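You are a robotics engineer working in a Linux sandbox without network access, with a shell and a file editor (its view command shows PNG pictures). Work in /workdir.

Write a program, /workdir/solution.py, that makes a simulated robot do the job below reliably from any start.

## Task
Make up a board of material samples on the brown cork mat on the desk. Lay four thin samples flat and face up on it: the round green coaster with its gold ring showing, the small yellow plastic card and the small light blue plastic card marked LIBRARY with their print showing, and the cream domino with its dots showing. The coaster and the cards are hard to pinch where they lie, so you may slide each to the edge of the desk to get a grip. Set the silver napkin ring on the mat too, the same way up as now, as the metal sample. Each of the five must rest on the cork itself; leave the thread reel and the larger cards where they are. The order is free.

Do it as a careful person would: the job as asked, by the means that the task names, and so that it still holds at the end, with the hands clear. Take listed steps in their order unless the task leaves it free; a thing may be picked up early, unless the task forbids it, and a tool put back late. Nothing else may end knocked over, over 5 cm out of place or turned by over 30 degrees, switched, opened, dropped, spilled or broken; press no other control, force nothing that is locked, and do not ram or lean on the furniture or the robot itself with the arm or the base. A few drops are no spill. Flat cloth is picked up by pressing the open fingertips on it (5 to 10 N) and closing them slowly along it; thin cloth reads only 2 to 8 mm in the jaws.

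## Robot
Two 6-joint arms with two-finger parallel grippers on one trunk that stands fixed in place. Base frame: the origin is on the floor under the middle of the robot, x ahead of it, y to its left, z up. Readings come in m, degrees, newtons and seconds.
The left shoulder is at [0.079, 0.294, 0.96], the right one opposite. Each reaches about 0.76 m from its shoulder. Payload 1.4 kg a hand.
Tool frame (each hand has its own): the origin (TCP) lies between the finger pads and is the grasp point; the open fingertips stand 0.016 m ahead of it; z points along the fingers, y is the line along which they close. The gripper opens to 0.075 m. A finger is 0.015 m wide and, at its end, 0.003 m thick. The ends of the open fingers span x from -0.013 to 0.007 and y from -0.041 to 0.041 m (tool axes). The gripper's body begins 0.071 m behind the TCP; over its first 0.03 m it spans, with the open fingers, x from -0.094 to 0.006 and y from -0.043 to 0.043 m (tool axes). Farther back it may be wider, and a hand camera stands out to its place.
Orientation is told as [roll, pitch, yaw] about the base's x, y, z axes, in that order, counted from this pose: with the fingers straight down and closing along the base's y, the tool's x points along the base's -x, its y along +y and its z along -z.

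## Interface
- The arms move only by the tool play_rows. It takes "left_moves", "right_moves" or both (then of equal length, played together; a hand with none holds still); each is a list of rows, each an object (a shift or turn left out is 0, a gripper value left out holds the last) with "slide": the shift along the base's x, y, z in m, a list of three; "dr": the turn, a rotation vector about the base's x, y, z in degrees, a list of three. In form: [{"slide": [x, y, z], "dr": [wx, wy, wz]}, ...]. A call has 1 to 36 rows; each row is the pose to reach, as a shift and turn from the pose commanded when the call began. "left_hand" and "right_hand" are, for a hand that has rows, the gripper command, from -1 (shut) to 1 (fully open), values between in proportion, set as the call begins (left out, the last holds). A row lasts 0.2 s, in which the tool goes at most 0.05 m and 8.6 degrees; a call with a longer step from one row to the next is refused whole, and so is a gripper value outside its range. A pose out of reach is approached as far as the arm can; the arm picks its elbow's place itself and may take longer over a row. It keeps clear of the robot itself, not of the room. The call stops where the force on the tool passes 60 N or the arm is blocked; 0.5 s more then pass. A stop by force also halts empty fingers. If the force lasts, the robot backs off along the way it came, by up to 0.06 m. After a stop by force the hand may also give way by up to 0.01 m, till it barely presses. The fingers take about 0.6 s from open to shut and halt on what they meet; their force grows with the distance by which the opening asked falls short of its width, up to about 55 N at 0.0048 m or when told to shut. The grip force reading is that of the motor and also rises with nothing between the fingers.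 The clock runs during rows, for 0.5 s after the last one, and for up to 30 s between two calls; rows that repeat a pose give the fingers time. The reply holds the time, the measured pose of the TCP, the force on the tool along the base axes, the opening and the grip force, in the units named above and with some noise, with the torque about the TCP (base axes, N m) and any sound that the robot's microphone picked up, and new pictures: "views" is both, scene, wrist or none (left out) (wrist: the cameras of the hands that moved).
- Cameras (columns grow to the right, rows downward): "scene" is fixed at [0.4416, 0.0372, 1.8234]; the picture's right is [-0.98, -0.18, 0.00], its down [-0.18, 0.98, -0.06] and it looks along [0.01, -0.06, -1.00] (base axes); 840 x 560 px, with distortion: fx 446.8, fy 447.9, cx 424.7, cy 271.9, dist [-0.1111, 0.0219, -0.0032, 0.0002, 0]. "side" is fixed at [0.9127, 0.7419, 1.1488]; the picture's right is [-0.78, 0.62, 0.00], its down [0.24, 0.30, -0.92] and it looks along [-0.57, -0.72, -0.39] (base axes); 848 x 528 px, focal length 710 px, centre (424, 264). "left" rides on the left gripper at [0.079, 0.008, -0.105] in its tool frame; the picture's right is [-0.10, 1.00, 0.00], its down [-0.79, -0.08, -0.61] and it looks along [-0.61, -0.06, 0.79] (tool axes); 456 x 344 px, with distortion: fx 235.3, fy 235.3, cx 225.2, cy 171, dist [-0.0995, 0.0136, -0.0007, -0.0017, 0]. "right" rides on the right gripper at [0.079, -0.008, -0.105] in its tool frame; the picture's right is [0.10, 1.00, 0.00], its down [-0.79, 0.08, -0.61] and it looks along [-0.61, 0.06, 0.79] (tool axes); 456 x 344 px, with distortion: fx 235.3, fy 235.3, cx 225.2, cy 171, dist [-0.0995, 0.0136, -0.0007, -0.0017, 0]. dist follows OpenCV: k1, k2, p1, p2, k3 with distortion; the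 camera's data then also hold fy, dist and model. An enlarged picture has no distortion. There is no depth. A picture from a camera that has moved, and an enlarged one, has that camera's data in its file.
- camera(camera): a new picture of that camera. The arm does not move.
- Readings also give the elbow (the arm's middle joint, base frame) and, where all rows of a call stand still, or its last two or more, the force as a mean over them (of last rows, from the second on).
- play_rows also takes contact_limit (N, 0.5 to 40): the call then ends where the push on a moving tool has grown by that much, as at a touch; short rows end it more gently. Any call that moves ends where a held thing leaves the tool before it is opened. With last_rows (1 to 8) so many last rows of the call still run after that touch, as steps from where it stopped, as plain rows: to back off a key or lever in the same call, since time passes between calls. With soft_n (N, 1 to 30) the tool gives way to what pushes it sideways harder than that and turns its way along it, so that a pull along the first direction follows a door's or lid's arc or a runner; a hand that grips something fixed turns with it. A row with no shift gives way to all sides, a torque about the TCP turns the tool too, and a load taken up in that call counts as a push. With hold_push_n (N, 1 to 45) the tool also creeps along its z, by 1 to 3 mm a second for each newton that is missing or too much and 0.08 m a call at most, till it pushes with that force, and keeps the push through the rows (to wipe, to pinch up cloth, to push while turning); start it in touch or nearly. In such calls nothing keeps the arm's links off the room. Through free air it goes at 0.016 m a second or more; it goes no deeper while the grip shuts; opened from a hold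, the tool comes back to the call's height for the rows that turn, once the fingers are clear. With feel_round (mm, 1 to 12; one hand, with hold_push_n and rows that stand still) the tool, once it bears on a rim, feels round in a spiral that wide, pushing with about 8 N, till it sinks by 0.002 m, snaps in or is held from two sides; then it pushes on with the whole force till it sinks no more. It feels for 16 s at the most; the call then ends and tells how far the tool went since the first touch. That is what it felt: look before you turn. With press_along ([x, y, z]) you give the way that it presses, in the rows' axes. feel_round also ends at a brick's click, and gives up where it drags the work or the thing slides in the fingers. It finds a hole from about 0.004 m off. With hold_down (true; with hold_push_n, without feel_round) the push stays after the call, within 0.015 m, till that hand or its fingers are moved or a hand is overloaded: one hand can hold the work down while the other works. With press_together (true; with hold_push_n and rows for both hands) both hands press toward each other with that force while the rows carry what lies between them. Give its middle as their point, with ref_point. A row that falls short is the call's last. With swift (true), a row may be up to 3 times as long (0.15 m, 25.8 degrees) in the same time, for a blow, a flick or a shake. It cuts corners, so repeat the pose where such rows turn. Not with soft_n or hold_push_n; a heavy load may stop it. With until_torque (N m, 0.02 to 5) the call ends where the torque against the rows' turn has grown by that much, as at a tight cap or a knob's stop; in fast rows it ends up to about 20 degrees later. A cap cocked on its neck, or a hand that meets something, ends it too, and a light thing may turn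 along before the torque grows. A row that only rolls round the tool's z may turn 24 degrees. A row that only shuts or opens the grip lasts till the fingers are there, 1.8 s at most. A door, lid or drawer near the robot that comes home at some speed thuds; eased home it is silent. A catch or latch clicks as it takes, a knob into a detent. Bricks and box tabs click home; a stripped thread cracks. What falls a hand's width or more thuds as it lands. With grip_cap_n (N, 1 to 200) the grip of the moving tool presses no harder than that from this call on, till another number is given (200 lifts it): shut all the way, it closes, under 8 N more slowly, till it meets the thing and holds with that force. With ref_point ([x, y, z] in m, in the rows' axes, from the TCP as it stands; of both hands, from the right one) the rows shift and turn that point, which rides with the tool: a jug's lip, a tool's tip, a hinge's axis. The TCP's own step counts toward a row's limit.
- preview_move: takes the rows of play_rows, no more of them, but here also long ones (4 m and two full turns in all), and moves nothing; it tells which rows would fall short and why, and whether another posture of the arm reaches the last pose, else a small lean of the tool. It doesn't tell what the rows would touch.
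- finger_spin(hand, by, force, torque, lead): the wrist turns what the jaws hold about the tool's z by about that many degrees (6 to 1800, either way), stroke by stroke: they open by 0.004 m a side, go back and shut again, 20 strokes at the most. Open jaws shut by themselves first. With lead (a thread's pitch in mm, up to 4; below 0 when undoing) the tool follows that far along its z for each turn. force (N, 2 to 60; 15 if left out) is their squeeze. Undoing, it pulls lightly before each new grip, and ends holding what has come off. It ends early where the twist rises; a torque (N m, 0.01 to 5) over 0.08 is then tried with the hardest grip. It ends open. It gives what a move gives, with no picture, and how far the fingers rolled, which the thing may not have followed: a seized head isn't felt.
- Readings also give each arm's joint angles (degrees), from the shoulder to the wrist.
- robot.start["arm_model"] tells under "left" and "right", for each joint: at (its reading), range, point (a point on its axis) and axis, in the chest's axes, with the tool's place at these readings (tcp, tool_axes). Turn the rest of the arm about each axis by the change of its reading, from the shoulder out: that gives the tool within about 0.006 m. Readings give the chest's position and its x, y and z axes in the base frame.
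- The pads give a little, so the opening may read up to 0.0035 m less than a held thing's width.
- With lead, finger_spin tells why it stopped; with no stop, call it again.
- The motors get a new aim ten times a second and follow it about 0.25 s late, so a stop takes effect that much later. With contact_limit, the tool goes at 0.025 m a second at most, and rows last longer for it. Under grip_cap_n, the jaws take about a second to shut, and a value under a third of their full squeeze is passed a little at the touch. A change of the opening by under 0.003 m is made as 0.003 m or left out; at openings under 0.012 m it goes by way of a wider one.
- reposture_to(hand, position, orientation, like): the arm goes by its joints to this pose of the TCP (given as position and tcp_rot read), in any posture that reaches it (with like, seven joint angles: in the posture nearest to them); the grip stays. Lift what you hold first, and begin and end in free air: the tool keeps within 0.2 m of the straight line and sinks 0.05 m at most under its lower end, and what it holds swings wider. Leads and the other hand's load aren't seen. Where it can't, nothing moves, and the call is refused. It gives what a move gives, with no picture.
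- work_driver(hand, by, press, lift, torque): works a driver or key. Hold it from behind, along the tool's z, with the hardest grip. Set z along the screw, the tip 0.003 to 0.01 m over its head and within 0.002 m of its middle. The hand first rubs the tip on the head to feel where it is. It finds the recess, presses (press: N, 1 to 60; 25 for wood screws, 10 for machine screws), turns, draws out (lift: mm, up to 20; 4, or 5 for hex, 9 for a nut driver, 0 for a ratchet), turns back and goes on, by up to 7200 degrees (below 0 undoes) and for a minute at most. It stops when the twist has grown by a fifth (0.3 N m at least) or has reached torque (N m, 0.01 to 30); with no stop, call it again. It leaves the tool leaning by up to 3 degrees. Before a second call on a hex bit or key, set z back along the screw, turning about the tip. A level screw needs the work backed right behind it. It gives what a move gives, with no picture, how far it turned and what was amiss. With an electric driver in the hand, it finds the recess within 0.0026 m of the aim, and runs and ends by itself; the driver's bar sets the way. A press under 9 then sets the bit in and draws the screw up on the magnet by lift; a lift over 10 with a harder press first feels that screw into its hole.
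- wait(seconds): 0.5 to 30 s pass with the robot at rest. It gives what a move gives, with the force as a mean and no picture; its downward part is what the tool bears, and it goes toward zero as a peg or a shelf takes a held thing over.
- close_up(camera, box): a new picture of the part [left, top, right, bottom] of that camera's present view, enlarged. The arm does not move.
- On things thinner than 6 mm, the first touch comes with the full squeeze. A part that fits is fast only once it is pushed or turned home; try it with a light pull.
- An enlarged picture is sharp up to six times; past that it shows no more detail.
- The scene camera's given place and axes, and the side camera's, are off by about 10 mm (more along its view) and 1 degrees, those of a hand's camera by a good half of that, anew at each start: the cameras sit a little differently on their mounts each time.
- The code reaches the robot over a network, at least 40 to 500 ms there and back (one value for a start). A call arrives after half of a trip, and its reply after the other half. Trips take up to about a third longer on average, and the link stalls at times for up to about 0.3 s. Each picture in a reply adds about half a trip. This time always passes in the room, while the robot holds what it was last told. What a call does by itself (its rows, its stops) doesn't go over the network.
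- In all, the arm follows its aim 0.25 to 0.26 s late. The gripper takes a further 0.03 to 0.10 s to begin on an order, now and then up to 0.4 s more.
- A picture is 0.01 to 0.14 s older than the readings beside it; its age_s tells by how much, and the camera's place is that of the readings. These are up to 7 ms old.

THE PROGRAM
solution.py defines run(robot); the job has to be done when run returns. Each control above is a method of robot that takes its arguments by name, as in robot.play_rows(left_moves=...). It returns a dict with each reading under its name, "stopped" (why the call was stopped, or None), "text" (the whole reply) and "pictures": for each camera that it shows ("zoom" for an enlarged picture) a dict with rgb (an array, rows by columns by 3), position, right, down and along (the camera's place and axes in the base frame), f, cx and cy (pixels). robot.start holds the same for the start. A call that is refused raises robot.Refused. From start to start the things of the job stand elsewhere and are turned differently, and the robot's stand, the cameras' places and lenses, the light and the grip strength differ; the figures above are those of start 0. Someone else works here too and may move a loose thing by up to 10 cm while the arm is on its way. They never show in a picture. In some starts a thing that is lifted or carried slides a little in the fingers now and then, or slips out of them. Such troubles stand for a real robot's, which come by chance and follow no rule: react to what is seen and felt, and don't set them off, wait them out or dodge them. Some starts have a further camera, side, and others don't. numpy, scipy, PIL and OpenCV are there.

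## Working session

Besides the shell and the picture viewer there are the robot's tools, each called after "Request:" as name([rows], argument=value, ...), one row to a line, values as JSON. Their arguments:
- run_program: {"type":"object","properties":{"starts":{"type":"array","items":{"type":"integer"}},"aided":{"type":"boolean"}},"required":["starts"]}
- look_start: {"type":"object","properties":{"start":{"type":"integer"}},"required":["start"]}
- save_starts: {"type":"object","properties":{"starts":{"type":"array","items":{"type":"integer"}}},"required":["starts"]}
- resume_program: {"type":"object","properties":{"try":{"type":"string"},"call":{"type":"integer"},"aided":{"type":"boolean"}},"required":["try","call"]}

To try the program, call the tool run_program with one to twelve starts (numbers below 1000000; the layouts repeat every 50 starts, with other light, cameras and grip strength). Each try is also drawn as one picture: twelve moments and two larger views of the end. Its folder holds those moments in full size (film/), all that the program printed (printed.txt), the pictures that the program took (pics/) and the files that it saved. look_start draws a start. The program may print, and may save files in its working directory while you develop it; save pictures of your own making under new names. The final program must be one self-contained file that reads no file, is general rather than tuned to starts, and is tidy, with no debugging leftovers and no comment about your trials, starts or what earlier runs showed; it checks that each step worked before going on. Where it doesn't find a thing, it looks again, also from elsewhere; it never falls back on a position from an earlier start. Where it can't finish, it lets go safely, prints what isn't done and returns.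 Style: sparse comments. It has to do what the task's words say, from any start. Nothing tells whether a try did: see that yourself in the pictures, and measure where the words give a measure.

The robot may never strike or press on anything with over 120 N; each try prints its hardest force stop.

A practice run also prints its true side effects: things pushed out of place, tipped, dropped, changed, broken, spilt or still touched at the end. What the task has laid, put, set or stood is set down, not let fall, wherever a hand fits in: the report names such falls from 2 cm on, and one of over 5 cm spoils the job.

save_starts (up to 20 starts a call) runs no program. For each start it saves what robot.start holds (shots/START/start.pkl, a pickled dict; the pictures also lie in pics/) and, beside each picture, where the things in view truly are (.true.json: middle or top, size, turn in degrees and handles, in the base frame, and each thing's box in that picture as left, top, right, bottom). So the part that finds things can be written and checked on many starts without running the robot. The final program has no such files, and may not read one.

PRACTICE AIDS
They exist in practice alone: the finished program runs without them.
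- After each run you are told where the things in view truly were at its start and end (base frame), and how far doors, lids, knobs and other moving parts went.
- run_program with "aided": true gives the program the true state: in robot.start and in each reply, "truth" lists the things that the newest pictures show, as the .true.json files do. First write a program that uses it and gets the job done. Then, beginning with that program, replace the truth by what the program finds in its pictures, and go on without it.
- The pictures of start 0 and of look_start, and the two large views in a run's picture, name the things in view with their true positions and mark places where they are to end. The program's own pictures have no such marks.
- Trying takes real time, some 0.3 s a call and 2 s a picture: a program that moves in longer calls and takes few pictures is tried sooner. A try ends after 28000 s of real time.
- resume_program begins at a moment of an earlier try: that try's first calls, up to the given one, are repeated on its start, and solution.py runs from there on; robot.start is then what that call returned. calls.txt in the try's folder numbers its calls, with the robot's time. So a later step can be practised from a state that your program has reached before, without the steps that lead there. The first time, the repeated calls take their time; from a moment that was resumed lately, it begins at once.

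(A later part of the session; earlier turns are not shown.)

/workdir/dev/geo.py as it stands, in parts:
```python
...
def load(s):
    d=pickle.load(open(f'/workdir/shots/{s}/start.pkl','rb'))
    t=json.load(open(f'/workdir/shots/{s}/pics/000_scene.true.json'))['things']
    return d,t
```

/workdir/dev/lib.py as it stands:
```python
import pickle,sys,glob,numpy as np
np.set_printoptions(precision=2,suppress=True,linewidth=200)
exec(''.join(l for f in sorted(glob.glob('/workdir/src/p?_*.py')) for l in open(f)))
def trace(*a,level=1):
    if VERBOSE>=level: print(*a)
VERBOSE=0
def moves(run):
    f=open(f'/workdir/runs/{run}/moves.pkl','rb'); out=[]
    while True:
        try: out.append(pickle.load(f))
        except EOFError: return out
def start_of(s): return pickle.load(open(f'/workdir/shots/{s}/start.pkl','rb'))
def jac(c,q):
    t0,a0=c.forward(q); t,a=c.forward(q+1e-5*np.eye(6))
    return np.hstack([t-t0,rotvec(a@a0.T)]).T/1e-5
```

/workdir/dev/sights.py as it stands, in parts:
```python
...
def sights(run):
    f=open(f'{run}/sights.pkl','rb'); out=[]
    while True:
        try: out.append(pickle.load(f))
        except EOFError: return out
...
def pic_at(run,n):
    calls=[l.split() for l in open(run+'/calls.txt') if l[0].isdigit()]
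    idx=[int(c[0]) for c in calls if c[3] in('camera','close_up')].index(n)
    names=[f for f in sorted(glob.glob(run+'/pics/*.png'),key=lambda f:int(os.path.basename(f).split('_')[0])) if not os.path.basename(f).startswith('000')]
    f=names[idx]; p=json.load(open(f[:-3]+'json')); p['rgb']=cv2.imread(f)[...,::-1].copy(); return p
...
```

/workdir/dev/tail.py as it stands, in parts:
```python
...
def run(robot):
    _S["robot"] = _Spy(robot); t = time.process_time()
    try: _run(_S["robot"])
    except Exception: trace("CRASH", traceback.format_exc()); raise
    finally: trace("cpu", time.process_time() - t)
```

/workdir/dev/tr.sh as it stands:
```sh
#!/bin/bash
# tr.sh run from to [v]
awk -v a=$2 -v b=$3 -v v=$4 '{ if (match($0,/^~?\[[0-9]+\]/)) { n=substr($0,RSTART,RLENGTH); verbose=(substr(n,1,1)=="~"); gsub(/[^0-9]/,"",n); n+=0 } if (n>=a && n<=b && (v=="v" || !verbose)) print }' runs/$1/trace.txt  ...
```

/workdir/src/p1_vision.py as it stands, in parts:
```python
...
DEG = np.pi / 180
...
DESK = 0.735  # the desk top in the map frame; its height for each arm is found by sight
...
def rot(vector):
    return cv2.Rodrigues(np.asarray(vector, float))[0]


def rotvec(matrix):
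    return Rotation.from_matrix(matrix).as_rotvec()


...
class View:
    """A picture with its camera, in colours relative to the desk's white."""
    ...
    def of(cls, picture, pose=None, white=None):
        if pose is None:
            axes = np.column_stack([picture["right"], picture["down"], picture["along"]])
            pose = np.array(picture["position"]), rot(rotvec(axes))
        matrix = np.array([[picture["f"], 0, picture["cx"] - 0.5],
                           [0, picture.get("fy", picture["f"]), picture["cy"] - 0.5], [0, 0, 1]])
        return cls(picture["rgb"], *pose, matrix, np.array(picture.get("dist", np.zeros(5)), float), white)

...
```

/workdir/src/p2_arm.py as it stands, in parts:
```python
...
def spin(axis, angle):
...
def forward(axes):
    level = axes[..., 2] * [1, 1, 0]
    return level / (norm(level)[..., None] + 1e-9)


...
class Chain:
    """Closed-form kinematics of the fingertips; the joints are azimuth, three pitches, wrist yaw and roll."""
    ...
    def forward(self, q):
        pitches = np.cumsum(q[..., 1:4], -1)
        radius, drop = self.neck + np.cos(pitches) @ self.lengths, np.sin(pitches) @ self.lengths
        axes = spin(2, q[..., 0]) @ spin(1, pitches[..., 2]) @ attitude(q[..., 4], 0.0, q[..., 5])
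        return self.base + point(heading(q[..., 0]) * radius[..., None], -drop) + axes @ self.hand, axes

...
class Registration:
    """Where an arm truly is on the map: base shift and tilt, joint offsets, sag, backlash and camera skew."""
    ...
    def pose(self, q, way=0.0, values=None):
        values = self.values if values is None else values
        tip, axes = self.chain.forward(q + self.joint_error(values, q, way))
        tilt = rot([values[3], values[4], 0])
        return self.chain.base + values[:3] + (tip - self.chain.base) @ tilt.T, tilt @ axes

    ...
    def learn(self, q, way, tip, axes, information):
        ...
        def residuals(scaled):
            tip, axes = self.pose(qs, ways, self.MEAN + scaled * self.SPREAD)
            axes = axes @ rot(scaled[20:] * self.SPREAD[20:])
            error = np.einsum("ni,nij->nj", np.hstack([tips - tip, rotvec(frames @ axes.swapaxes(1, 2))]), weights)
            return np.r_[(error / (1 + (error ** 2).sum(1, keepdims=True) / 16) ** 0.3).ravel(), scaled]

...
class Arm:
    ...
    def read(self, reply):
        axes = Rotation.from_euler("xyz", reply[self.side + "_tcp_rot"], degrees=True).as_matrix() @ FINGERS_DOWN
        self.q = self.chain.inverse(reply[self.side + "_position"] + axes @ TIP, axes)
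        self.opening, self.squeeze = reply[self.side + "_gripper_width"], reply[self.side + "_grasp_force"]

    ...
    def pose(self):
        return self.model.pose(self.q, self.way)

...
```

```bash
cd /workdir && dev/tr.sh 014_start36 160 204 v | grep -v survey | cut -c1-220; dev/tr.sh 014_start36 310 341 | cut -c1-220; cat dev/sights.py
```

```text
[160] TRUE expired card (0.363, -0.514, 0.731) -15.0 0
~[160] play right 323.4 [ 0.3649 -0.5181 0.7361] w 0.0 43.6 F [-2.9, 3.9, 6.7]
[161] follow yellow card 70 1.0 [ 6.03 0.98 -0.25 -1.66]
[161] slid [-3.34 3.01 -0.96] now [ 0.0323 -0.0527] slip 6.11
~[162] play right 325.1 [ 0.3672 -0.5165 0.7515] w 0.0 43.9 F [0.6, 0.2, -4.2]
~[163] play right 326.7 [ 0.3564 -0.5142 0.8004] w 0.0 44.0 F [0.6, 0.8, -2.6]
~[163] travel right [-49.42 -91.67 99.32 72.38 0.77 -4.36] arch 0.0 0
~[164] play right 329.0 [ 0.2309 -0.4715 0.9276] w 0.075 0.0 F [-0.3, -0.2, -3.6]
~[169] layout 0.3678 (np.int64(1094), (-0.5526)) {'yellow card': array([0.525, 0.187, 3.735]), 'blue card': array([0.471, 0.269, 1.236]), 'domino': array([0.524, 0.092, 1.236]), 'ring': array([0.575, 0.258, 1.236])}
[169] PINCH yellow card right depth 0.018 bite 0.0267 10.0 0.77 [-73.93 -29.45 113.97 -26.01 76.31 22.97]
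~[169] travel right [-82.11 -45.27 107.75 35.54 76.94 -17.08] arch 0.0 0
~[170] play right 336.9 [ 0.2899 -0.5197 0.8121] w 0.075 0.1 F [-1.2, -0.5, 0.6]
[171] sight right [('yellow card', 52, 0.98)] [-24.51 3.23 -1.09] [ 0.0093 0.5087 -0.048 ]
[171] follow yellow card 52 1.0 [25.14 -3.06 0.34 1.74]
[171] there? yellow card [25.14 -3.06]
[171] SETBACK the yellow card isn't where it was
~[171] travel right [-49.42 -91.67 99.32 72.38 0.77 -4.36] arch 0.0 0
~[172] play right 341.5 [ 0.2319 -0.4717 0.928 ] w 0.075 0.1 F [-0.9, -0.4, -2.4]
~[177] layout 0.3675 (np.int64(1097), (-0.5522)) {'yellow card': array([0.525, 0.187, 3.735]), 'blue card': array([0.471, 0.269, 1.236]), 'domino': array([0.524, 0.092, 1.236]), 'ring': array([0.575, 0.258, 1.236])}
[177] PINCH yellow card right depth 0.018 bite 0.0267 10.0 0.7697 [-73.93 -29.45 113.97 -26.01 76.31 22.97]
~[177] travel right [-82.11 -45.27 107.75 35.53 76.94 -17.07] arch 0.0 0
~[178] play right 349.3 [ 0.289 -0.5204 0.8117] w 0.075 0.1 F [1.8, 1.6, 3.4]
[179] sight right [('yellow card', 47, 0.98)] [-24.57 2.87 -1.05] [ 0.1309 0.4533 -0.1743]
[179] follow yellow card 47 1.0 [25.36 -2.72 0.56 1.48]
[179] there? yellow card [25.36 -2.72]
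~[180] play right 351.6 [ 0.2901 -0.5223 0.7332] w 0.0312 0.1 F [0.7, 1.7, 3.0]
~[180] miss [ 0.08 -2.02 0.02]
[180] reached [ 0.2901 -0.5222 0.7332] miss [ 0.08 -2.02 0.02]
~[181] play right 353.6 [ 0.3344 -0.5109 0.734 ] w 0.0312 0.0 F [-3.0, -1.3, 2.2]
~[181] miss [-0.53 0.1 1.26]
[181] reached [ 0.3334 -0.512 0.7344] miss [-0.53 0.1 1.26]
~[182] play right 355.3 [ 0.3331 -0.5107 0.7331] w 0.0132 0.0 F [-1.1, 0.7, 0.4]
~[183] play right 357.0 [ 0.3326 -0.5109 0.7486] w 0.0 39.9 F [-0.2, -1.6, -3.6]
[183] pinched 0.0 39.9 [-1.45 1.49 -0. ]
~[184] play right 358.4 [ 0.3533 -0.5159 0.761 ] w 0.0 39.7 F [-2.1, -0.7, 0.3]
[185] follow yellow card 72 0.75 [ 17.07 -2.89 -0.52 -12.05]
[185] carries? 39.7 41.0 [ 0.0171 -0.0029 -0.0091]
[186] follow yellow card 72 0.75 [ 17.08 -2.91 -0.53 -11.98]
[186] carries? 39.7 41.0 [ 0.0171 -0.0029 -0.0092]
[186] SETBACK the yellow card didn't get to the mat
~[187] play right 360.6 [ 0.324 -0.524 0.8111] w 0.0 40.5 F [2.2, -0.9, -3.1]
~[187] travel right [-49.42 -91.67 99.32 72.38 0.77 -4.36] arch 0.0 0
~[188] play right 365.0 [ 0.2308 -0.4722 0.9274] w 0.075 0.1 F [-2.1, 2.1, -3.4]
~[193] layout 0.3677 (np.int64(1096), (-0.5526)) {'yellow card': array([0.525, 0.187, 3.735]), 'blue card': array([0.471, 0.269, 1.236]), 'domino': array([0.524, 0.092, 1.236]), 'ring': array([0.575, 0.258, 1.236])}
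[193] PINCH yellow card right depth 0.018 bite 0.0267 10.0 0.77 [-73.93 -29.45 113.97 -26.01 76.31 22.97]
~[193] travel right [-82.11 -45.27 107.75 35.54 76.94 -17.07] arch 0.0 0
~[194] play right 372.9 [ 0.2883 -0.5212 0.812 ] w 0.075 0.0 F [-1.3, -2.7, -0.6]
[195] sight right [('yellow card', 44, 0.98)] [-24.2 3.04 -1.65] [ 0.078 0.391 -0.2131]
[195] follow yellow card 44 1.0 [24.99 -2.79 0.35 2.06]
[195] there? yellow card [24.99 -2.79]
~[196] play right 375.2 [ 0.2887 -0.5206 0.7347] w 0.0316 0.0 F [0.9, 1.7, 2.7]
~[196] miss [-1.33 -0.26 1.54]
[196] reached [ 0.2887 -0.5204 0.7347] miss [-1.33 -0.26 1.54]
~[197] play right 377.3 [ 0.334 -0.5103 0.7334] w 0.0316 0.1 F [-1.9, -1.5, 1.3]
~[197] miss [-0.9433 0.7155 0.6607]
[197] reached [ 0.333 -0.5114 0.7338] miss [-0.9433 0.7155 0.6607]
~[198] play right 378.9 [ 0.3329 -0.5109 0.7332] w 0.0136 0.1 F [0.2, -1.0, 0.3]
~[199] play right 380.6 [ 0.3344 -0.5116 0.7486] w 0.0 38.4 F [0.2, -1.1, -3.7]
[199] pinched 0.0 38.4 [ 0.3464 0.8046 -0.0808]
~[200] play right 382.0 [ 0.354 -0.5151 0.7599] w 0.0 38.2 F [-1.3, -0.7, -2.0]
[201] follow yellow card 71 0.7746 [ 17.59 -1.8 -0.6 -11.4 ]
[201] carries? 38.2 41.0 [ 0.0176 -0.0018 -0.0104]
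[202] follow yellow card 71 0.7746 [ 17.58 -1.79 -0.6 -11.44]
[202] carries? 38.2 41.0 [ 0.0176 -0.0018 -0.0104]
[202] SETBACK the yellow card didn't get to the mat
~[203] play right 384.2 [ 0.3237 -0.5227 0.8118] w 0.0 38.5 F [1.9, -0.1, -3.0]
~[203] travel right [-49.42 -91.67 99.32 72.38 0.77 -4.36] arch 0.0 0
~[204] play right 388.6 [ 0.2308 -0.4716 0.926 ] w 0.075 0.1 F [0.4, -1.4, -2.5]
[312] survey [ 0.9953 -0.097 ] 0.3869 mat:0.496,0.190,71 reel:0.581,-0.290,0 coaster:0.435,0.127,90 yellow card:0.357,-0.509,-16 blue card:0.548,0.237,77 domino:0.532,0.090,-113 ring:0.521,0.156,0
[312] PINCH yellow card right depth 0.0179 bite 0.0267 10.0 0.7701 [-73.18 -29.5 114.3 -28.03 76.16 25.16]
[314] sight right [('yellow card', 58, 1.0)] [-21.5 5.15 -0.01] [ 0.2673 0.4792 -0.0215]
[314] follow yellow card 58 1.0 [21.66 -5.32 0.29 0.7 ]
[314] there? yellow card [21.66 -5.32]
[315] reached [ 0.2902 -0.5208 0.7333] miss [ 0.1875 -0.6717 0.1695]
[316] reached [ 0.3344 -0.5135 0.7336] miss [ 0.42 -1.45 0.41]
[318] TRUE expired card (0.362, -0.513, 0.74) -15.0 10
[318] pinched 0.0 52.9 [0.1 0.22 2.56]
[319] TRUE expired card (0.386, -0.517, 0.747) -15.0 11
[320] TRUE expired card (0.467, -0.195, 0.763) 25.0 24
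[321] TRUE expired card (0.481, 0.261, 0.767) 47.0 30
[322] follow mat 134 1.0 [ 0.0531 0.1352 -0.0001 -0.7324]
[322] there? mat [0.0531 0.1352]
[323] sight right [('mat', 61, 0.9), ('coaster', 25, 1.0)] [ 1.53 -1.48 3.54] [-0.26 1.55 0.14]
[323] follow yellow card 50 1.0 [22.21 1.39 1.26 0.56]
[324] TRUE expired card (0.461, 0.241, 0.779) 55.0 31
[325] follow mat 121 0.9917 [ 0.0523 0.1196 0.0035 -0.7289]
[325] there? mat [0.0523 0.1196]
[326] sight right [('mat', 59, 0.92), ('coaster', 26, 1.0), ('blue card', 16, 0.94)] [ 0.0035 -0.0468 0.7298] [-0.1773 0.6437 0.1083]
[326] follow yellow card 53 0.9434 [ 1.19 1.78 0.06 -0.6 ]
[326] SET yellow card [0.46 0.24 1.01] 54.0 [ 42.22 -25.27 60.27 -4.97 33.42 65.64]
[327] TRUE expired card (0.464, 0.239, 0.769) 55.0 31
[329] TRUE expired card (0.464, 0.24, 0.771) 54.0 30
[329] reached [0.4501 0.2066 0.7985] miss [ 0.25 -1.13 0.21]
[330] TRUE expired card (0.463, 0.239, 0.764) 55.0 30
[331] TRUE expired card (0.462, 0.239, 0.76) 55.0 31
[332] TRUE expired card (0.466, 0.234, 0.738) 62.0 0
[332] lowered [-0.39 -1.34 -1.67]
[333] TRUE expired card (0.549, 0.233, 0.738) 78.0 0
[341] survey [ 0.9953 -0.097 ] 0.3869 mat:0.496,0.190,71 reel:0.581,-0.290,0 coaster:0.435,0.127,90 blue card:0.548,0.237,77 domino:0.532,0.090,-113 ring:0.521,0.156,0 yellow card:0.464,0.238,62
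[341] cpu 57.13
exec(open('/workdir/dev/lib.py').read())
def sights(run):
    f=open(f'{run}/sights.pkl','rb'); out=[]
    while True:
        try: out.append(pickle.load(f))
        except EOFError: return out
import json,re,os
sys.path.insert(0,'/workdir/dev'); from mont import mont
def pic_at(run,n):
    calls=[l.split() for l in open(run+'/calls.txt') if l[0].isdigit()]
    idx=[int(c[0]) for c in calls if c[3] in('camera','close_up')].index(n)
    names=[f for f in sorted(glob.glob(run+'/pics/*.png'),key=lambda f:int(os.path.basename(f).split('_')[0])) if not os.path.basename(f).startswith('000')]
    f=names[idx]; p=json.load(open(f[:-3]+'json')); p['rgb']=cv2.imread(f)[...,::-1].copy(); return p
def cam_of(s):
    a=s['axes']@rot(s['values'][20:]); return s['tip']+a@s['mount'][0],a@s['mount'][1]
def draw(run,n):
    s=[s for s in sights(run) if s['n']==n][0]; v=View.of(pic_at(run,n),cam_of(s)); im=v.rgb[...,::-1].copy()
    for kind,rays,_,pose,z in s['outlines']:
        cv2.polylines(im,[v.pixel(rim(kind,pose,96),z+SIZE[kind][2]).round().astype(np.int32)],True,(0,255,0),1)
        d=rays@v.axes.T
        for u in v.pixel(v.origin[:2]+d[:,:2]*0.1,v.origin[2]+d[:,2]*0.1): cv2.circle(im,tuple(u.round().astype(int)),1,(0,0,255),-1)
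    return im
```

```bash
cd /workdir && grep -E 'registered|mount|sight right' runs/014_start36/trace.txt | cut -c1-260; cat dev/resight.py; cat dev/cal1.py | head -80
```

```text
[10] mount left [-10.    -4.65   7.49] 0.0004
[34] registered [-11.03   8.52   1.28] [-0.02 -1.12 -0.28  0.31 -0.32 -1.4  -0.5   1.89  0.04  0.03  0.36  0.11  0.03 -0.    0.    0.06  0.03  0.12 -0.03 -0.04] 43.7
[36] mount right [-4.54 -0.96  1.96] 0.0008
[37] sight right [('mat', 125, 1.0), ('coaster', 63, 1.0)] [ -5.33 -19.07  -4.89] [-2.75  5.85 -0.73]
[39] sight right [('mat', 130, 1.0)] [11.27  2.79 -3.98] [-0.1788  0.1616  0.0665]
[41] sight right [('mat', 137, 1.0)] [ 2.02  0.88 -0.27] [-1.22 -0.04 -0.1 ]
[43] sight right [('mat', 50, 0.98), ('coaster', 30, 1.0), ('yellow card', 38, 0.97)] [-1.89  4.44 -6.08] [ 0.4792 -0.0491 -0.4697]
[45] sight right [('coaster', 18, 1.0), ('yellow card', 42, 0.98)] [ 1.67  5.1  -3.  ] [ 0.1381 -0.8015 -0.185 ]
[47] sight right [('mat', 63, 0.98), ('coaster', 56, 1.0), ('yellow card', 72, 1.0)] [-17.16  -2.78  -2.69] [-0.5485 -0.2537 -0.7947]
[49] sight right [('coaster', 80, 1.0), ('yellow card', 24, 1.0)] [-13.9   -0.33  -1.39] [-0.1473  0.4816 -0.6075]
[52] sight right [('mat', 62, 1.0), ('coaster', 37, 0.95), ('yellow card', 44, 1.0)] [0.26 1.97 2.07] [-0.1645 -0.2354 -0.0412]
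[54] sight right [('mat', 121, 1.0), ('coaster', 40, 1.0)] [-0.55  1.78  0.59] [-0.2651 -0.1804  0.1528]
[57] sight right [('mat', 80, 0.94), ('coaster', 80, 1.0), ('yellow card', 40, 1.0)] [-11.57  -4.34  -2.74] [-0.3   1.36 -0.6 ]
[63] registered [21.32 -0.23 -6.23] [ 0.55 -1.04 -0.57 -0.66  0.32  7.25  1.29  1.02  0.1   0.01  0.2   0.13  0.03  0.01 -0.04  0.07  0.04 -0.01  0.43 -0.18] 41.0
[65] sight right [('mat', 105, 0.94), ('coaster', 80, 1.0)] [-8.76 -3.96  0.86] [-0.2689 -0.1676 -0.4723]
[73] sight right [('mat', 106, 0.92), ('coaster', 80, 1.0)] [-7.09 -2.9   1.74] [-0.1114 -0.403  -0.3961]
[89] sight right [('mat', 90, 0.96), ('coaster', 77, 0.94), ('blue card', 26, 0.92)] [-0.2  -0.99  2.62] [-0.0695 -0.3805  0.0833]
[107] sight right [('mat', 79, 0.76), ('coaster', 68, 0.79), ('blue card', 29, 0.93)] [ 3.17 -0.44  1.03] [-0.0236  0.0391  0.3722]
[147] sight right [('yellow card', 80, 1.0)] [1.22 3.64 2.47] [ 0.1656 -0.0431  0.0712]
[171] sight right [('yellow card', 52, 0.98)] [-24.51   3.23  -1.09] [ 0.0093  0.5087 -0.048 ]
[179] sight right [('yellow card', 47, 0.98)] [-24.57   2.87  -1.05] [ 0.1309  0.4533 -0.1743]
[195] sight right [('yellow card', 44, 0.98)] [-24.2    3.04  -1.65] [ 0.078   0.391  -0.2131]
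[211] sight right [('yellow card', 50, 1.0)] [-24.29   3.37  -1.16] [-0.101   0.4285 -0.035 ]
[270] sight right [('mat', 59, 1.0), ('blue card', 25, 0.6)] [-2.34 -3.12 -1.79] [-0.0521  0.249  -0.1662]
[278] sight right [('mat', 67, 0.97), ('blue card', 15, 0.2)] [-0.77 -5.72  2.72] [-0.2685  0.147  -0.2506]
[314] sight right [('yellow card', 58, 1.0)] [-21.5    5.15  -0.01] [ 0.2673  0.4792 -0.0215]
[323] sight right [('mat', 61, 0.9), ('coaster', 25, 1.0)] [ 1.53 -1.48  3.54] [-0.26  1.55  0.14]
[326] sight right [('mat', 59, 0.92), ('coaster', 26, 1.0), ('blue card', 16, 0.94)] [ 0.0035 -0.0468  0.7298] [-0.1773  0.6437  0.1083]
exec(open('dev/sights.py').read()); np.set_printoptions(precision=0)
out={}
for r in sorted(glob.glob('runs/01[03]_*')):
    out[r]=[]
    for s in sights(r):
        if r.endswith('010_start12') and s['n']>380 or r.endswith('010_start11') and s['n']>410: continue
        v=View.of(pic_at(r,s['n']),cam_of(s)); k=sum(x['side']==s['side'] for x in out[r])
        spread=np.repeat([0.006,0.015] if k>=5 else [0.03,0.08],3)
        O=[(outline_near(v,o[0],o[3],0.008+2*spread[0]),o[3],o[4]) for o in s['outlines']]; O=[o for o in O if o[0]]
        if not O: print(r,s['n'],'lost'); continue
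        def mis(x):
            a=rot(x[3:])@s['axes']@rot(s['values'][20:]); cam=s['tip']+x[:3]+a@s['mount'][0],a@s['mount'][1]
            return np.concatenate([o.misfit(p,z,*cam) for o,p,z in O])
        f=robust_fit(mis,np.zeros(6),spread); good=(abs(f.fun)<1).mean()
        s.update(x=f.x,fun=f.fun,info=f.jac.T@f.jac,outlines=[(o.kind,o.rays,o.pixel_angle,p,z) for o,p,z in O]); out[r].append(s)
        if good<0.7 or k>=8 and abs(s['x'][:3]).max()>0.005: print(r[5:],s['n'],s['side'][0],'H' if s['held'] else '',[(o[0][0],len(o[1])) for o in s['outlines']],round(good,2),s['x'][:3]*1000,s['x'][3:]/DEG,s['q']/DEG)
pickle.dump(out,open('dev/sights.pkl','wb'))
import pickle,sys
from vis0 import *; from geo import load; from kin import Kin
np.set_printoptions(precision=1,suppress=True,linewidth=220)
out=pickle.load(open('cal0.pkl','rb'))
def skew(v): return np.array([[0,-v[2],v[1]],[v[2],0,-v[0]],[-v[1],v[0],0]])
D=np.pi/180
def design(K,r,parts):
    p,R,P,A=K.fk(r['q']); J=np.r_[np.cross(A,p-P).T,A.T]; cols=[];sd=[]
    cam=R@np.array([0.079,0,-0.105])
    cols.append(np.block([[R,skew(cam)@R],[np.zeros((3,3)),R]])); sd+=[.006]*3+[.6*D]*3
    if 'o' in parts: cols.append(J); sd+=[2*D]*6
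    com=[(P[1]+P[2])/2,(P[2]+P[3])/2,(P[3]+P[4])/2,P[5],p+R@[-.04,0,-.08]]; m=[1.2,0.9,0.45,0.35,0.6]
    tau=np.array([sum(m[k]*np.cross(com[k]-P[j],[0,0,-9.8])@A[j] for k in range(max(0,j-1),5)) for j in range(6)])
    if 'g' in parts: cols.append((J*tau)[:,1:]); sd+=[.3*D,.3*D,1*D,1*D,1*D]
    if 'b' in parts: cols.append(J*np.tanh((r['cmd']-r['q'])/0.002)); sd+=[.3*D]*6
    if 's' in parts: cols.append((J*np.tanh(tau/0.05))[:,3:]); sd+=[.5*D]*3
    if 'B' in parts: cols.append(np.block([[np.eye(3),-skew(p-P[0])],[np.zeros((3,3)),np.eye(3)]])); sd+=[.003]*3+[.5*D]*3
    if 'T' in parts: cols.append(np.r_[np.zeros((3,3)),R]); sd+=[3*D]*3
    return np.hstack(cols),np.array(sd)
if __name__=='__main__':
  for parts in ('o','oT','og','ogT','ogTB','ogTb','ogTs','ogTBbs'):
    res=[]
    for s in (0,9,23,33):
      d,t=load(s)
      for a in ('left','right'):
        K=Kin(d,a); rows=[r for r in out[s,a] if r['rms']<0.35 and r['sd'][:3].max()<0.004]
        M=[design(K,r,parts)[0] for r in rows]; sd=design(K,rows[0],parts)[1]
        W=[np.linalg.inv(np.linalg.inv(r['H'])*1+np.diag([.0007]*3+[.003]*3)**2) for r in rows]; w=np.ones(len(rows))
        for it in range(5):
            H=np.diag(sd**-2)+sum(k*m.T@u@m for k,m,u in zip(w,M,W)); x=np.linalg.solve(H,sum(k*m.T@u@r['x'] for k,m,u,r in zip(w,M,W,rows)))
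            e=np.array([r['x']-m@x for m,r in zip(M,rows)]); chi=np.array([v@u@v for v,u in zip(e,W)]); w=1/(1+chi/20)
        res.append(np.median(chi))
        if parts in('ogTBbs','oT'): print(s,a,len(rows),'mad',np.median(abs(e),0)*1.48*([1000]*3+[57]*3),'mt',x[:3]*1000,x[3:6]/D,'off',x[6:12]/D,'T',x[-3:]/D,*(['g',x[12:17]/D*10,'b',x[17:23]/D*10,'s',x[23:26]/D*10,'B',x[26:29]*1000,x[29:32]/D] if len(x)>20 else []))
    print(parts,np.array(res))
```

```bash
cd /workdir && cat > dev/cal2.py <<'EOF'
exec(open('dev/sights.py').read()); np.set_printoptions(precision=1,suppress=True,linewidth=230)
import sys
def rows_of(run,side):
    S=[s for s in sights(run) if s['side']==side and (abs(s['fun'])<1).mean()>0.9 and not s['held']]
    for s in S:
        s['T']=s['tip']+s['x'][:3]; s['A']=rot(s['x'][3:])@s['axes']@rot(s['values'][20:23])
    return S
EXTRA={'m':(3,[0.006]*3),'l':(4,[0.004]*4),'g':(6,[0.02]*6),'r':(3,[3*DEG]*3),'s':(1,[0.02]),'c':(12,[1*DEG]*12)}
def fit(run,side,parts,verbose=False):
    n=int(run.split('start')[-1])%50; st=pickle.load(open(f'shots/{n}/start.pkl','rb'))
    ch=Chain(st,side); R=Registration(ch,None); S=rows_of(run,side)
    q=np.array([s['q'] for s in S]); way=np.array([s['way'] for s in S]); T=np.array([s['T'] for s in S]); A=np.array([s['A'] for s in S])
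    W=np.linalg.cholesky(np.linalg.inv(np.array([np.linalg.inv(s['info']+np.eye(6)) for s in S])+np.diag([0.0009]*3+[0.004]*3)**2))
    sd=np.r_[R.SPREAD[:23],[x for p in parts for x in EXTRA[p][1]]]; mean=np.r_[R.MEAN[:23],np.zeros(len(sd)-23)]
    L0,n0=ch.lengths.copy(),ch.neck
    def err(z):
        v=mean+z*sd; e={}; i=23
        for p in EXTRA:
            k=EXTRA[p][0]; e[p]=np.zeros(k)
        for p in parts: k=EXTRA[p][0]; e[p]=v[i:i+k]; i+=k
        ch.lengths=L0+e['l'][:3]; ch.neck=n0+e['l'][3]
        t,a=R.pose(q+e['g']*(q-[0,-1,1.5,0.7,0,0])+e['c'][:6]*np.sin(2*q)+e['c'][6:]*np.cos(2*q),way,v[:23]); t=t+a@e['m']; a=a@rot(v[20:23]+e['r'])
        t=t+e['s']*(t-[0.5,0,DESK])
        return np.hstack([T-t,rotvec(A@a.swapaxes(1,2))])
    def res(z):
        e=np.einsum('ni,nij->nj',err(z),W); return np.r_[(e/(1+(e**2).sum(1,keepdims=True)/50)**0.25).ravel(),z]
    f=least_squares(res,np.zeros(len(sd)),max_nfev=60); e=err(f.x); chi=(np.einsum('ni,nij->nj',e,W)**2).sum(1); v=mean+f.x*sd
    if verbose:
        print(parts,'cost',round(f.cost*2),'base',v[:3]*1000,v[3:5]/DEG,'off',v[5:11]/DEG,'sag',v[11:14]/DEG*10,'cam',v[20:23]/DEG,'extra(z)',f.x[23:])
        if verbose>1:
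            for s,x,c in zip(S,e,chi): print('  ',s['n'],s['q']/DEG,x[:3]*1000,x[3:]/DEG,round(c))
    return f.cost*2,len(S),v
if __name__=='__main__':
    for parts in ('','m','l','g','r','s','c'): fit('runs/014_start36','right',parts,2 if parts in('',) else 1)
EOF
python3 dev/cal2.py
```

```text
 cost 434 base [ 9.   9.6 -3.3] [ 0.7 -0.9] off [-2.2  0.3 -0.   7.6  1.4 -0.6] sag [ 0.9 -1.3 -0.4] cam [0.1 0.6 0.1] extra(z) []
   37 [ 36.7 -75.7  74.9  64.5   4.   -7.5] [ 2.2 -3.2 -1.8] [ 0.4 -0.   0.5] 13
   39 [ 39.4 -81.9 134.3 -14.9   5.  -93.7] [ 4.3 -7.3 -0.8] [0.4 1.1 0.9] 70
   41 [ 72.  -32.9  44.8  73.8 -51.7  -4.9] [ 1.4 -3.4 -1.2] [ 1.  -0.5  0.9] 14
   43 [ -39.3 -100.1  111.9   61.8   35.9 -109. ] [11.8  0.5 -5.3] [0.6 0.4 0.3] 30
   45 [  -7.3 -111.8  138.2   24.5    4.5   84.2] [ 9.   1.7 -6.3] [ 0.  -0.4 -0. ] 66
   47 [-12.4 -36.   37.1  86.1  38.9   3.9] [-4.4  0.4 -0.9] [-0.5 -0.1 -0.2] 18
   49 [ 17.6 -37.4  34.   86.3 -11.7 106.9] [-4.   2.3 -0.1] [-0.1 -0.5 -0.3] 13
   52 [  4.  -95.6 112.   47.2  -1.6 -86.1] [ 8.7  0.3 -2.7] [ 0.3 -0.3  0.4] 59
   54 [ 43.3 -80.3 109.8  21.3  -8.6 100.1] [ 1.3 -2.9 -1.8] [ 0.2 -0.   0.6] 11
   57 [  12.5  -36.8   34.    86.2   11.7 -106.7] [-2.5 -1.2 -1. ] [-0.4  1.  -0.2] 29
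   65 [ 16.7 -38.4  53.7  48.    3.7 -14.3] [-3.4 -0.1  0.9] [ 0.1 -0.1 -0.1] 14
   73 [ 17.1 -38.7  54.   48.1   3.3 -14. ] [-2.8 -0.1  0.6] [ 0.2 -0.2 -0.1] 10
   89 [ 24.3 -44.7  65.1  42.2   0.6  -7. ] [ 2.  -0.4  1.5] [ 0.1 -0.3  0.3] 11
   147 [  2.  -55.8  87.3  33.1  -9.   19. ] [9.4 4.  3. ] [ 0.3 -0.5  0.4] 145
   171 [-82.2 -45.2 107.7  35.6  76.6 -17.3] [-5.6  0.1  2.8] [0.3 0.3 1.1] 12
   179 [-82.2 -45.2 107.9  35.1  76.6 -16.9] [-5.7 -0.3  2.8] [0.5 0.2 0.9] 10
   195 [-82.4 -45.  107.5  36.   76.7 -17.7] [-5.3 -0.2  2.2] [0.4 0.2 0.9] 8
   211 [-82.2 -45.5 107.8  35.5  76.7 -17. ] [-5.4  0.2  2.7] [0.2 0.2 1.1] 11
   314 [-81.4 -45.9 108.5  32.6  76.7 -13.7] [-6.2  0.7  2.9] [0.2 0.2 0.7] 15
m cost 417 base [11.7  9.9 -5.9] [ 0.5 -0.8] off [-2.1 -0.  -0.2  7.8  1.5 -0.4] sag [ 1.1 -1.1 -1.1] cam [ 0.1  0.5 -0. ] extra(z) [ 0.2 -0.  -0.5]
l cost 351 base [10.   9.   3.8] [ 0.6 -0.8] off [-2.1  0.4 -0.5  7.3  1.4 -0.7] sag [ 0.9 -0.7  1.9] cam [0.1 0.5 0.2] extra(z) [-2.  -0.   0.2  0.5]
g cost 384 base [10.3  9.8 -3.1] [ 0.7 -1.1] off [-2.2  1.1  0.7  7.   1.4 -0.7] sag [-0.4 -1.4  1.5] cam [0.1 0.5 0.2] extra(z) [-0.  -0.2 -1.1 -0.4 -0.2 -0. ]
r cost 432 base [ 9.   9.6 -3.3] [ 0.7 -1. ] off [-2.2  0.3 -0.   7.6  1.4 -0.6] sag [ 0.9 -1.3 -0.4] cam [0. 0. 0.] extra(z) [0.  0.2 0.1]
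s cost 346 base [3.7 2.3 1. ] [ 0.5 -0.7] off [-2.1  1.9 -1.9  7.9  1.4 -0.6] sag [ 0.2 -1.1  0.8] cam [0.  0.6 0.2] extra(z) [-1.4]
c cost 329 base [9.9 9.1 0.8] [ 0.8 -1.4] off [-2.1  1.2  0.9  6.5  1.2 -0.4] sag [ 0.1 -1.   1.3] cam [0.  0.5 0. ] extra(z) [-0.2 -0.3  0.6 -0.3 -0.5  0.3  0.1 -0.7  0.7 -0.   0.3  0. ]
```

```bash
cd /workdir && cat > /tmp/t.py <<'EOF'
exec(open('dev/cal2.py').read().split("if __name__")[0])
run='runs/014_start36'; st=pickle.load(open('shots/36/start.pkl','rb'))
for side in ('left','right'):
    ch=Chain(st,side); print(side,ch.base*1000,ch.neck*1000,ch.lengths*1000,ch.hand*1000)
for s in rows_of(run,'right'):
    p=pic_at(run,s['n']); v=View.of(p); t,a=ch.forward(s['q']); c=s['T']+s['A']@s['mount'][0]
    print(s['n'],s['q']/DEG,(v.origin-t)@a*1000,'| tip true-read',(s['T']-t)*1000,'in arm axes',(s['T']-t)@spin(2,s['q'][0])*1000,rotvec(s['A']@a.T)@spin(2,s['q'][0])/DEG)
EOF
python3 /tmp/t.py; head -c 1500 runs/014_start36/calls.txt
```

```text
left [ 60.3 300.  960. ] 19.99494079979759 [264.  252.2  74. ] [ 45.   -0.  182.3]
right [  60.1 -300.   960. ] 20.0327208013088 [264.  252.2  74. ] [ 45.    0.  182.3]
37 [ 36.7 -75.7  74.9  64.5   4.   -7.5] [  78.6   -7.7 -120.7] | tip true-read [ -5.9 -20.9  -7.3] in arm axes [-17.2 -13.2  -7.3] [ 1.3  6.9 -0.9]
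39 [ 39.4 -81.9 134.3 -14.9   5.  -93.7] [  78.9   -7.5 -121. ] | tip true-read [  7.  -18.5 -23.8] in arm axes [ -6.3 -18.7 -23.8] [ 1.2  7.  -0.5]
41 [ 72.  -32.9  44.8  73.8 -51.7  -4.9] [  78.7   -7.9 -121. ] | tip true-read [ 16.7 -26.3  -0.7] in arm axes [-19.9 -24.   -0.7] [ 0.7  7.  -1.6]
43 [ -39.3 -100.1  111.9   61.8   35.9 -109. ] [  78.5   -7.2 -120.8] | tip true-read [ -1.9  21.7 -12.4] in arm axes [-15.3  15.6 -12.4] [ 2.2  7.4 -1.3]
45 [  -7.3 -111.8  138.2   24.5    4.5   84.2] [  78.5   -7.7 -121. ] | tip true-read [ -4.1   8.3 -20.3] in arm axes [ -5.1   7.7 -20.3] [ 2.4  6.1 -0.6]
47 [-12.4 -36.   37.1  86.1  38.9   3.9] [  78.3   -7.5 -121. ] | tip true-read [-19.8   3.5   5. ] in arm axes [-20.1  -0.8   5. ] [ 1.9  7.5 -1.5]
49 [ 17.6 -37.4  34.   86.3 -11.7 106.9] [  78.6   -7.7 -121.1] | tip true-read [-21.5 -11.7  -5.9] in arm axes [-24.1  -4.7  -5.9] [ 2.4  6.7 -1.9]
52 [  4.  -95.6 112.   47.2  -1.6 -86.1] [  78.4   -7.6 -121. ] | tip true-read [ -9.6   1.2 -14.4] in arm axes [ -9.5   1.8 -14.4] [ 1.4  6.2 -0.9]
54 [ 43.3 -80.3 109.8  21.3  -8.6 100.1] [  78.7   -7.6 -120.6] | tip true-read [  2.3 -18.5 -19.1] in arm axes [-11.  -15.  -19.1] [ 1.4  6.4 -0.1]
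57 [  12.5  -36.8   34.    86.2   11.7 -106.7] [  78.8   -7.6 -120.7] | tip true-read [-22.4 -10.8  -6.6] in arm axes [-24.2  -5.7  -6.6] [ 1.2  8.  -1.8]
65 [ 16.7 -38.4  53.7  48.    3.7 -14.3] [  78.4   -7.4 -121.3] | tip true-read [-18.6 -14.5  -8.4] in arm axes [-22.   -8.5  -8.4] [ 1.4  7.4 -1.5]
73 [ 17.1 -38.7  54.   48.1   3.3 -14. ] [  78.8   -7.9 -120.7] | tip true-read [-17.9 -14.6  -8.7] in arm axes [-21.4  -8.7  -8.7] [ 1.4  7.3 -1.5]
89 [ 24.3 -44.7  65.1  42.2   0.6  -7. ] [  78.5   -7.6 -120.5] | tip true-read [ -9.9 -16.8  -7.4] in arm axes [-15.9 -11.3  -7.4] [ 1.4  7.2 -1. ]
147 [  2.  -55.8  87.3  33.1  -9.   19. ] [  78.8   -7.6 -120.8] | tip true-read [-11.7   1.7  -6. ] in arm axes [-11.6   2.1  -6. ] [ 2.4  7.1 -0.8]
171 [-82.2 -45.2 107.7  35.6  76.6 -17.3] [  78.5   -7.5 -120.7] | tip true-read [-3.1 19.1  8.9] in arm axes [-19.4  -0.5   8.9] [ 2.   8.7 -0.6]
179 [-82.2 -45.2 107.9  35.1  76.6 -16.9] [  78.3   -7.5 -120.7] | tip true-read [-3.2 18.8  8.9] in arm axes [-19.1  -0.6   8.9] [ 2.1  8.9 -0.7]
195 [-82.4 -45.  107.5  36.   76.7 -17.7] [  78.5   -7.8 -120.6] | tip true-read [-2.7 18.9  8.4] in arm axes [-19.1  -0.2   8.4] [ 2.1  8.8 -0.7]
211 [-82.2 -45.5 107.8  35.5  76.7 -17. ] [  78.9   -7.6 -120.7] | tip true-read [-2.9 19.3  8.8] in arm axes [-19.5  -0.3   8.8] [ 2.1  8.6 -0.5]
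314 [-81.4 -45.9 108.5  32.6  76.7 -13.7] [  78.7   -7.7 -120.7] | tip true-read [-4.  19.7  8.4] in arm axes [-20.1  -1.    8.4] [ 2.1  8.6 -0.8]
1 3.9 s play_rows
2 6.8 s play_rows
3 6.9 s camera
4 8.8 s close_up
5 9.0 s close_up
6 9.3 s close_up
7 17.1 s play_rows
8 17.2 s close_up
9 22.2 s play_rows
10 22.4 s close_up
11 22.6 s camera
12 30.6 s play_rows
13 31.9 s play_rows
14 32.0 s camera
15 40.1 s play_rows
16 40.2 s camera
17 48.3 s play_rows
18 49.3 s play_rows
19 49.5 s camera
20 52.5 s play_rows
21 52.6 s camera
22 60.7 s play_rows
23 62.1 s play_rows
24 62.3 s camera
25 69.1 s play_rows
26 69.3 s camera
27 73.7 s play_rows
28 73.8 s camera
29 77.5 s play_rows
30 77.6 s camera
31 77.9 s close_up
32 78.1 s close_up
33 78.4 s close_up
34 78.6 s close_up
35 85.0 s play_rows
36 85.1 s close_up
37 85.3 s camera
38 90.2 s play_rows
39 90.3 s camera
40 94.4 s play_rows
41 94.5 s camera
42 100.5 s play_rows
43 100.7 s camera
44 108.1 s play_rows
45 108.3 s camera
46 112.5 s play_rows
47 112.7 s camera
48 117.3 s play_rows
49 117.4 s camera
50 125.5 s play_rows
51 126.4 s play_rows
52 126.5 s camera
53 133.8 s play_rows
54 134.0 s camera
55 142.0 s play_rows
56 142.9 s play_rows
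57 143.0 s camera
58 150.7 s play_rows
59 150.8 s camera
60 151.1 s close_up
61 151.3 s close_up
62 151.6 s close_up
63 151.8 s close_up
64 159.4 s play_rows
65 159.5 s camera
66 164.8 s play_rows
67 164.9 s camera
68 165.2 s close_up
69 165.4 s close_up
70 165.7 s close_up
71 165.9 s close_up
72 173.3 s play_rows
73 173.5 s camera
74 175.7 s play_rows
75 177.3 s play_rows
76 179.0 s play_rows
77 179.2 s camera
78 181.3 s play_rows
79 181.4 s 
```

```bash
cd /workdir && cat > /tmp/t.py <<'EOF'
exec(open('dev/cal2.py').read().split("if __name__")[0])
Registration.SPREAD[5:11]=20*DEG
fit('runs/014_start36','right','',1)
Registration.SPREAD[11:14]=2*DEG
fit('runs/014_start36','right','',1)
Registration.SPREAD[14:20]=1*DEG
fit('runs/014_start36','right','',1)
EXTRA['l']=(4,[0.05]*4)
fit('runs/014_start36','right','l',2)
st=pickle.load(open('shots/36/start.pkl','rb')); print(st['arm_model']['right'], st['chest position'], st['chest axes'])
EOF
python3 /tmp/t.py; grep -m2 survey runs/014_start36/trace.txt; grep -m8 TRUE runs/014_start36/trace.txt; grep level runs/014_start36/trace.txt
```

```text
 cost 421 base [ 9.   9.7 -3.6] [ 0.7 -1. ] off [-2.2  0.3 -0.   7.6  1.4 -0.6] sag [ 0.9 -1.3 -0.5] cam [0.1 0.6 0.1] extra(z) []
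 cost 377 base [ 9.   9.3 -7.1] [ 0.4 -0.6] off [-2.2 -0.4  0.9  8.4  1.6 -0.6] sag [ 1.  -4.1 -5. ] cam [0.1 0.6 0. ] extra(z) []
 cost 346 base [ 9.8  9.7 -3.7] [ 0.5 -0.6] off [-2.2  0.4  1.5  7.7  1.5 -0.3] sag [ 0.4 -4.6  0.6] cam [ 0.   0.5 -0.2] extra(z) []
l cost 289 base [10.  10.5 -5.9] [ 0.7 -0.8] off [-2.3 -1.4  1.6  8.   1.5 -0.9] sag [ 1.8 -4.7 10.5] cam [0.1 0.4 0.3] extra(z) [-0.2 -0.1 -0.1  0.2]
   37 [ 36.7 -75.7  74.9  64.5   4.   -7.5] [ 0.5 -3.4  0.5] [0.  0.6 0.4] 11
   39 [ 39.4 -81.9 134.3 -14.9   5.  -93.7] [ 3.2 -7.7  3.2] [0.6 0.7 0.8] 60
   41 [ 72.  -32.9  44.8  73.8 -51.7  -4.9] [ 2.  -1.  -2.8] [ 1.  -0.9  0.8] 25
   43 [ -39.3 -100.1  111.9   61.8   35.9 -109. ] [ 7.4  3.9 -2.1] [1.1 0.9 0.3] 27
   45 [  -7.3 -111.8  138.2   24.5    4.5   84.2] [ 2.7  1.1 -3.7] [ 0.1 -0.2 -0. ] 10
   47 [-12.4 -36.   37.1  86.1  38.9   3.9] [-1.5  0.1 -0.6] [-0.3 -0.1 -0.1] 3
   49 [ 17.6 -37.4  34.   86.3 -11.7 106.9] [-1.9  1.6 -0.5] [-0.3 -0.4 -0.2] 2
   52 [  4.  -95.6 112.   47.2  -1.6 -86.1] [ 4.3  0.4 -0.2] [0.2 0.2 0.3] 13
   54 [ 43.3 -80.3 109.8  21.3  -8.6 100.1] [-0.2 -5.3 -1.1] [ 0.  -0.1  0.6] 22
   57 [  12.5  -36.8   34.    86.2   11.7 -106.7] [ 0.6  0.1 -0.6] [-0.5  0.7 -0.2] 9
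   65 [ 16.7 -38.4  53.7  48.    3.7 -14.3] [-1.6  0.7 -0.3] [ 0.1  0.1 -0.2] 4
   73 [ 17.1 -38.7  54.   48.1   3.3 -14. ] [-1.1  0.7 -0.6] [ 0.2  0.  -0.1] 3
   89 [ 24.3 -44.7  65.1  42.2   0.6  -7. ] [ 3.2 -0.4  0.5] [-0.1 -0.1  0.2] 14
   147 [  2.  -55.8  87.3  33.1  -9.   19. ] [9.  2.7 2.7] [ 0.1 -0.3  0.4] 120
   171 [-82.2 -45.2 107.7  35.6  76.6 -17.3] [-5.4 -1.2  2.1] [0.5 0.  1.4] 13
   179 [-82.2 -45.2 107.9  35.1  76.6 -16.9] [-5.4 -1.6  2.1] [ 0.6 -0.   1.2] 11
   195 [-82.4 -45.  107.5  36.   76.7 -17.7] [-5.1 -1.4  1.5] [ 0.6 -0.1  1.2] 10
   211 [-82.2 -45.5 107.8  35.5  76.7 -17. ] [-5.2 -1.   2.1] [ 0.4 -0.   1.4] 12
   314 [-81.4 -45.9 108.5  32.6  76.7 -13.7] [-5.9 -0.7  2.2] [ 0.4 -0.1  1. ] 15
{'at': [-32.02, 27.61, 0.0, 85.86, 66.97, 90.57, -32.06], 'range': [[-148.0, 173.0], [-88.0, 118.0], [0.0, 0.0], [2.0, 175.0], [-88.0, 88.0], [2.0, 178.0], [-118.0, 118.0]], 'point': [[0.06, -0.3, -0.0409], [0.077, -0.3106, 0.0], [0.077, -0.3106, 0.0], [0.1807, -0.3755, 0.2339], [0.3915, -0.5073, 0.1914], [0.4245, -0.528, 0.1171], [0.3906, -0.5072, 0.0821]], 'axis': [[0.0, 0.0, 1.0], [0.5302, 0.8478, 0.0], [0.0, 0.0, 0.0], [0.5302, 0.8478, 0.0], [0.5302, 0.8478, 0.0], [-0.8478, 0.5302, 0.0078], [-0.0119, -0.0043, -0.9999]], 'slides': [False, False, False, False, False, False, False], 'tcp': [0.345, -0.5078, -0.0484], 'tool_axes': [[-0.9999, -0.0008, 0.0119], [-0.0008, 1.0, -0.0043], [-0.0119, -0.0043, -0.9999]]} [0.0002, 0.0, 0.96] [[1.0, -0.0002, 0.0], [0.0002, 1.0, 0.0], [0.0, 0.0, 1.0]]
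[6] survey [ 0.9953 -0.097 ] 0.3869 mat:0.501,0.069,84 coaster:0.580,-0.161,45 yellow card:0.496,-0.302,164 blue card:0.537,0.400,114 domino:0.639,-0.058,-139 ring:0.458,0.301,0 reel:0.581,-0.290,0
[34] survey [ 0.9953 -0.097 ] 0.3869 mat:0.501,0.069,84 coaster:0.580,-0.161,36 yellow card:0.496,-0.302,164 blue card:0.537,0.400,113 domino:0.639,-0.058,-138 ring:0.458,0.301,0 reel:0.581,-0.290,0
[1]     TRUE coaster (0.583, -0.164, 0.734) 103.0 0
[1]     TRUE cork mat (0.503, 0.065, 0.734) -95.0 0
[1]     TRUE expired card (0.501, -0.306, 0.731) -16.0 0
[1]     TRUE expired card (0.537, 0.396, 0.731) 114.0 0
[1]     TRUE domino (0.642, -0.061, 0.735) 42.0 0
[1]     TRUE napkin ring (0.459, 0.296, 0.745) 180.0 0
[78]     TRUE coaster (0.537, -0.115, 0.734) 101.0 0
[78]     TRUE cork mat (0.503, 0.067, 0.734) -95.0 0
[6] level [0.6194 0.0871] 0.0157
```

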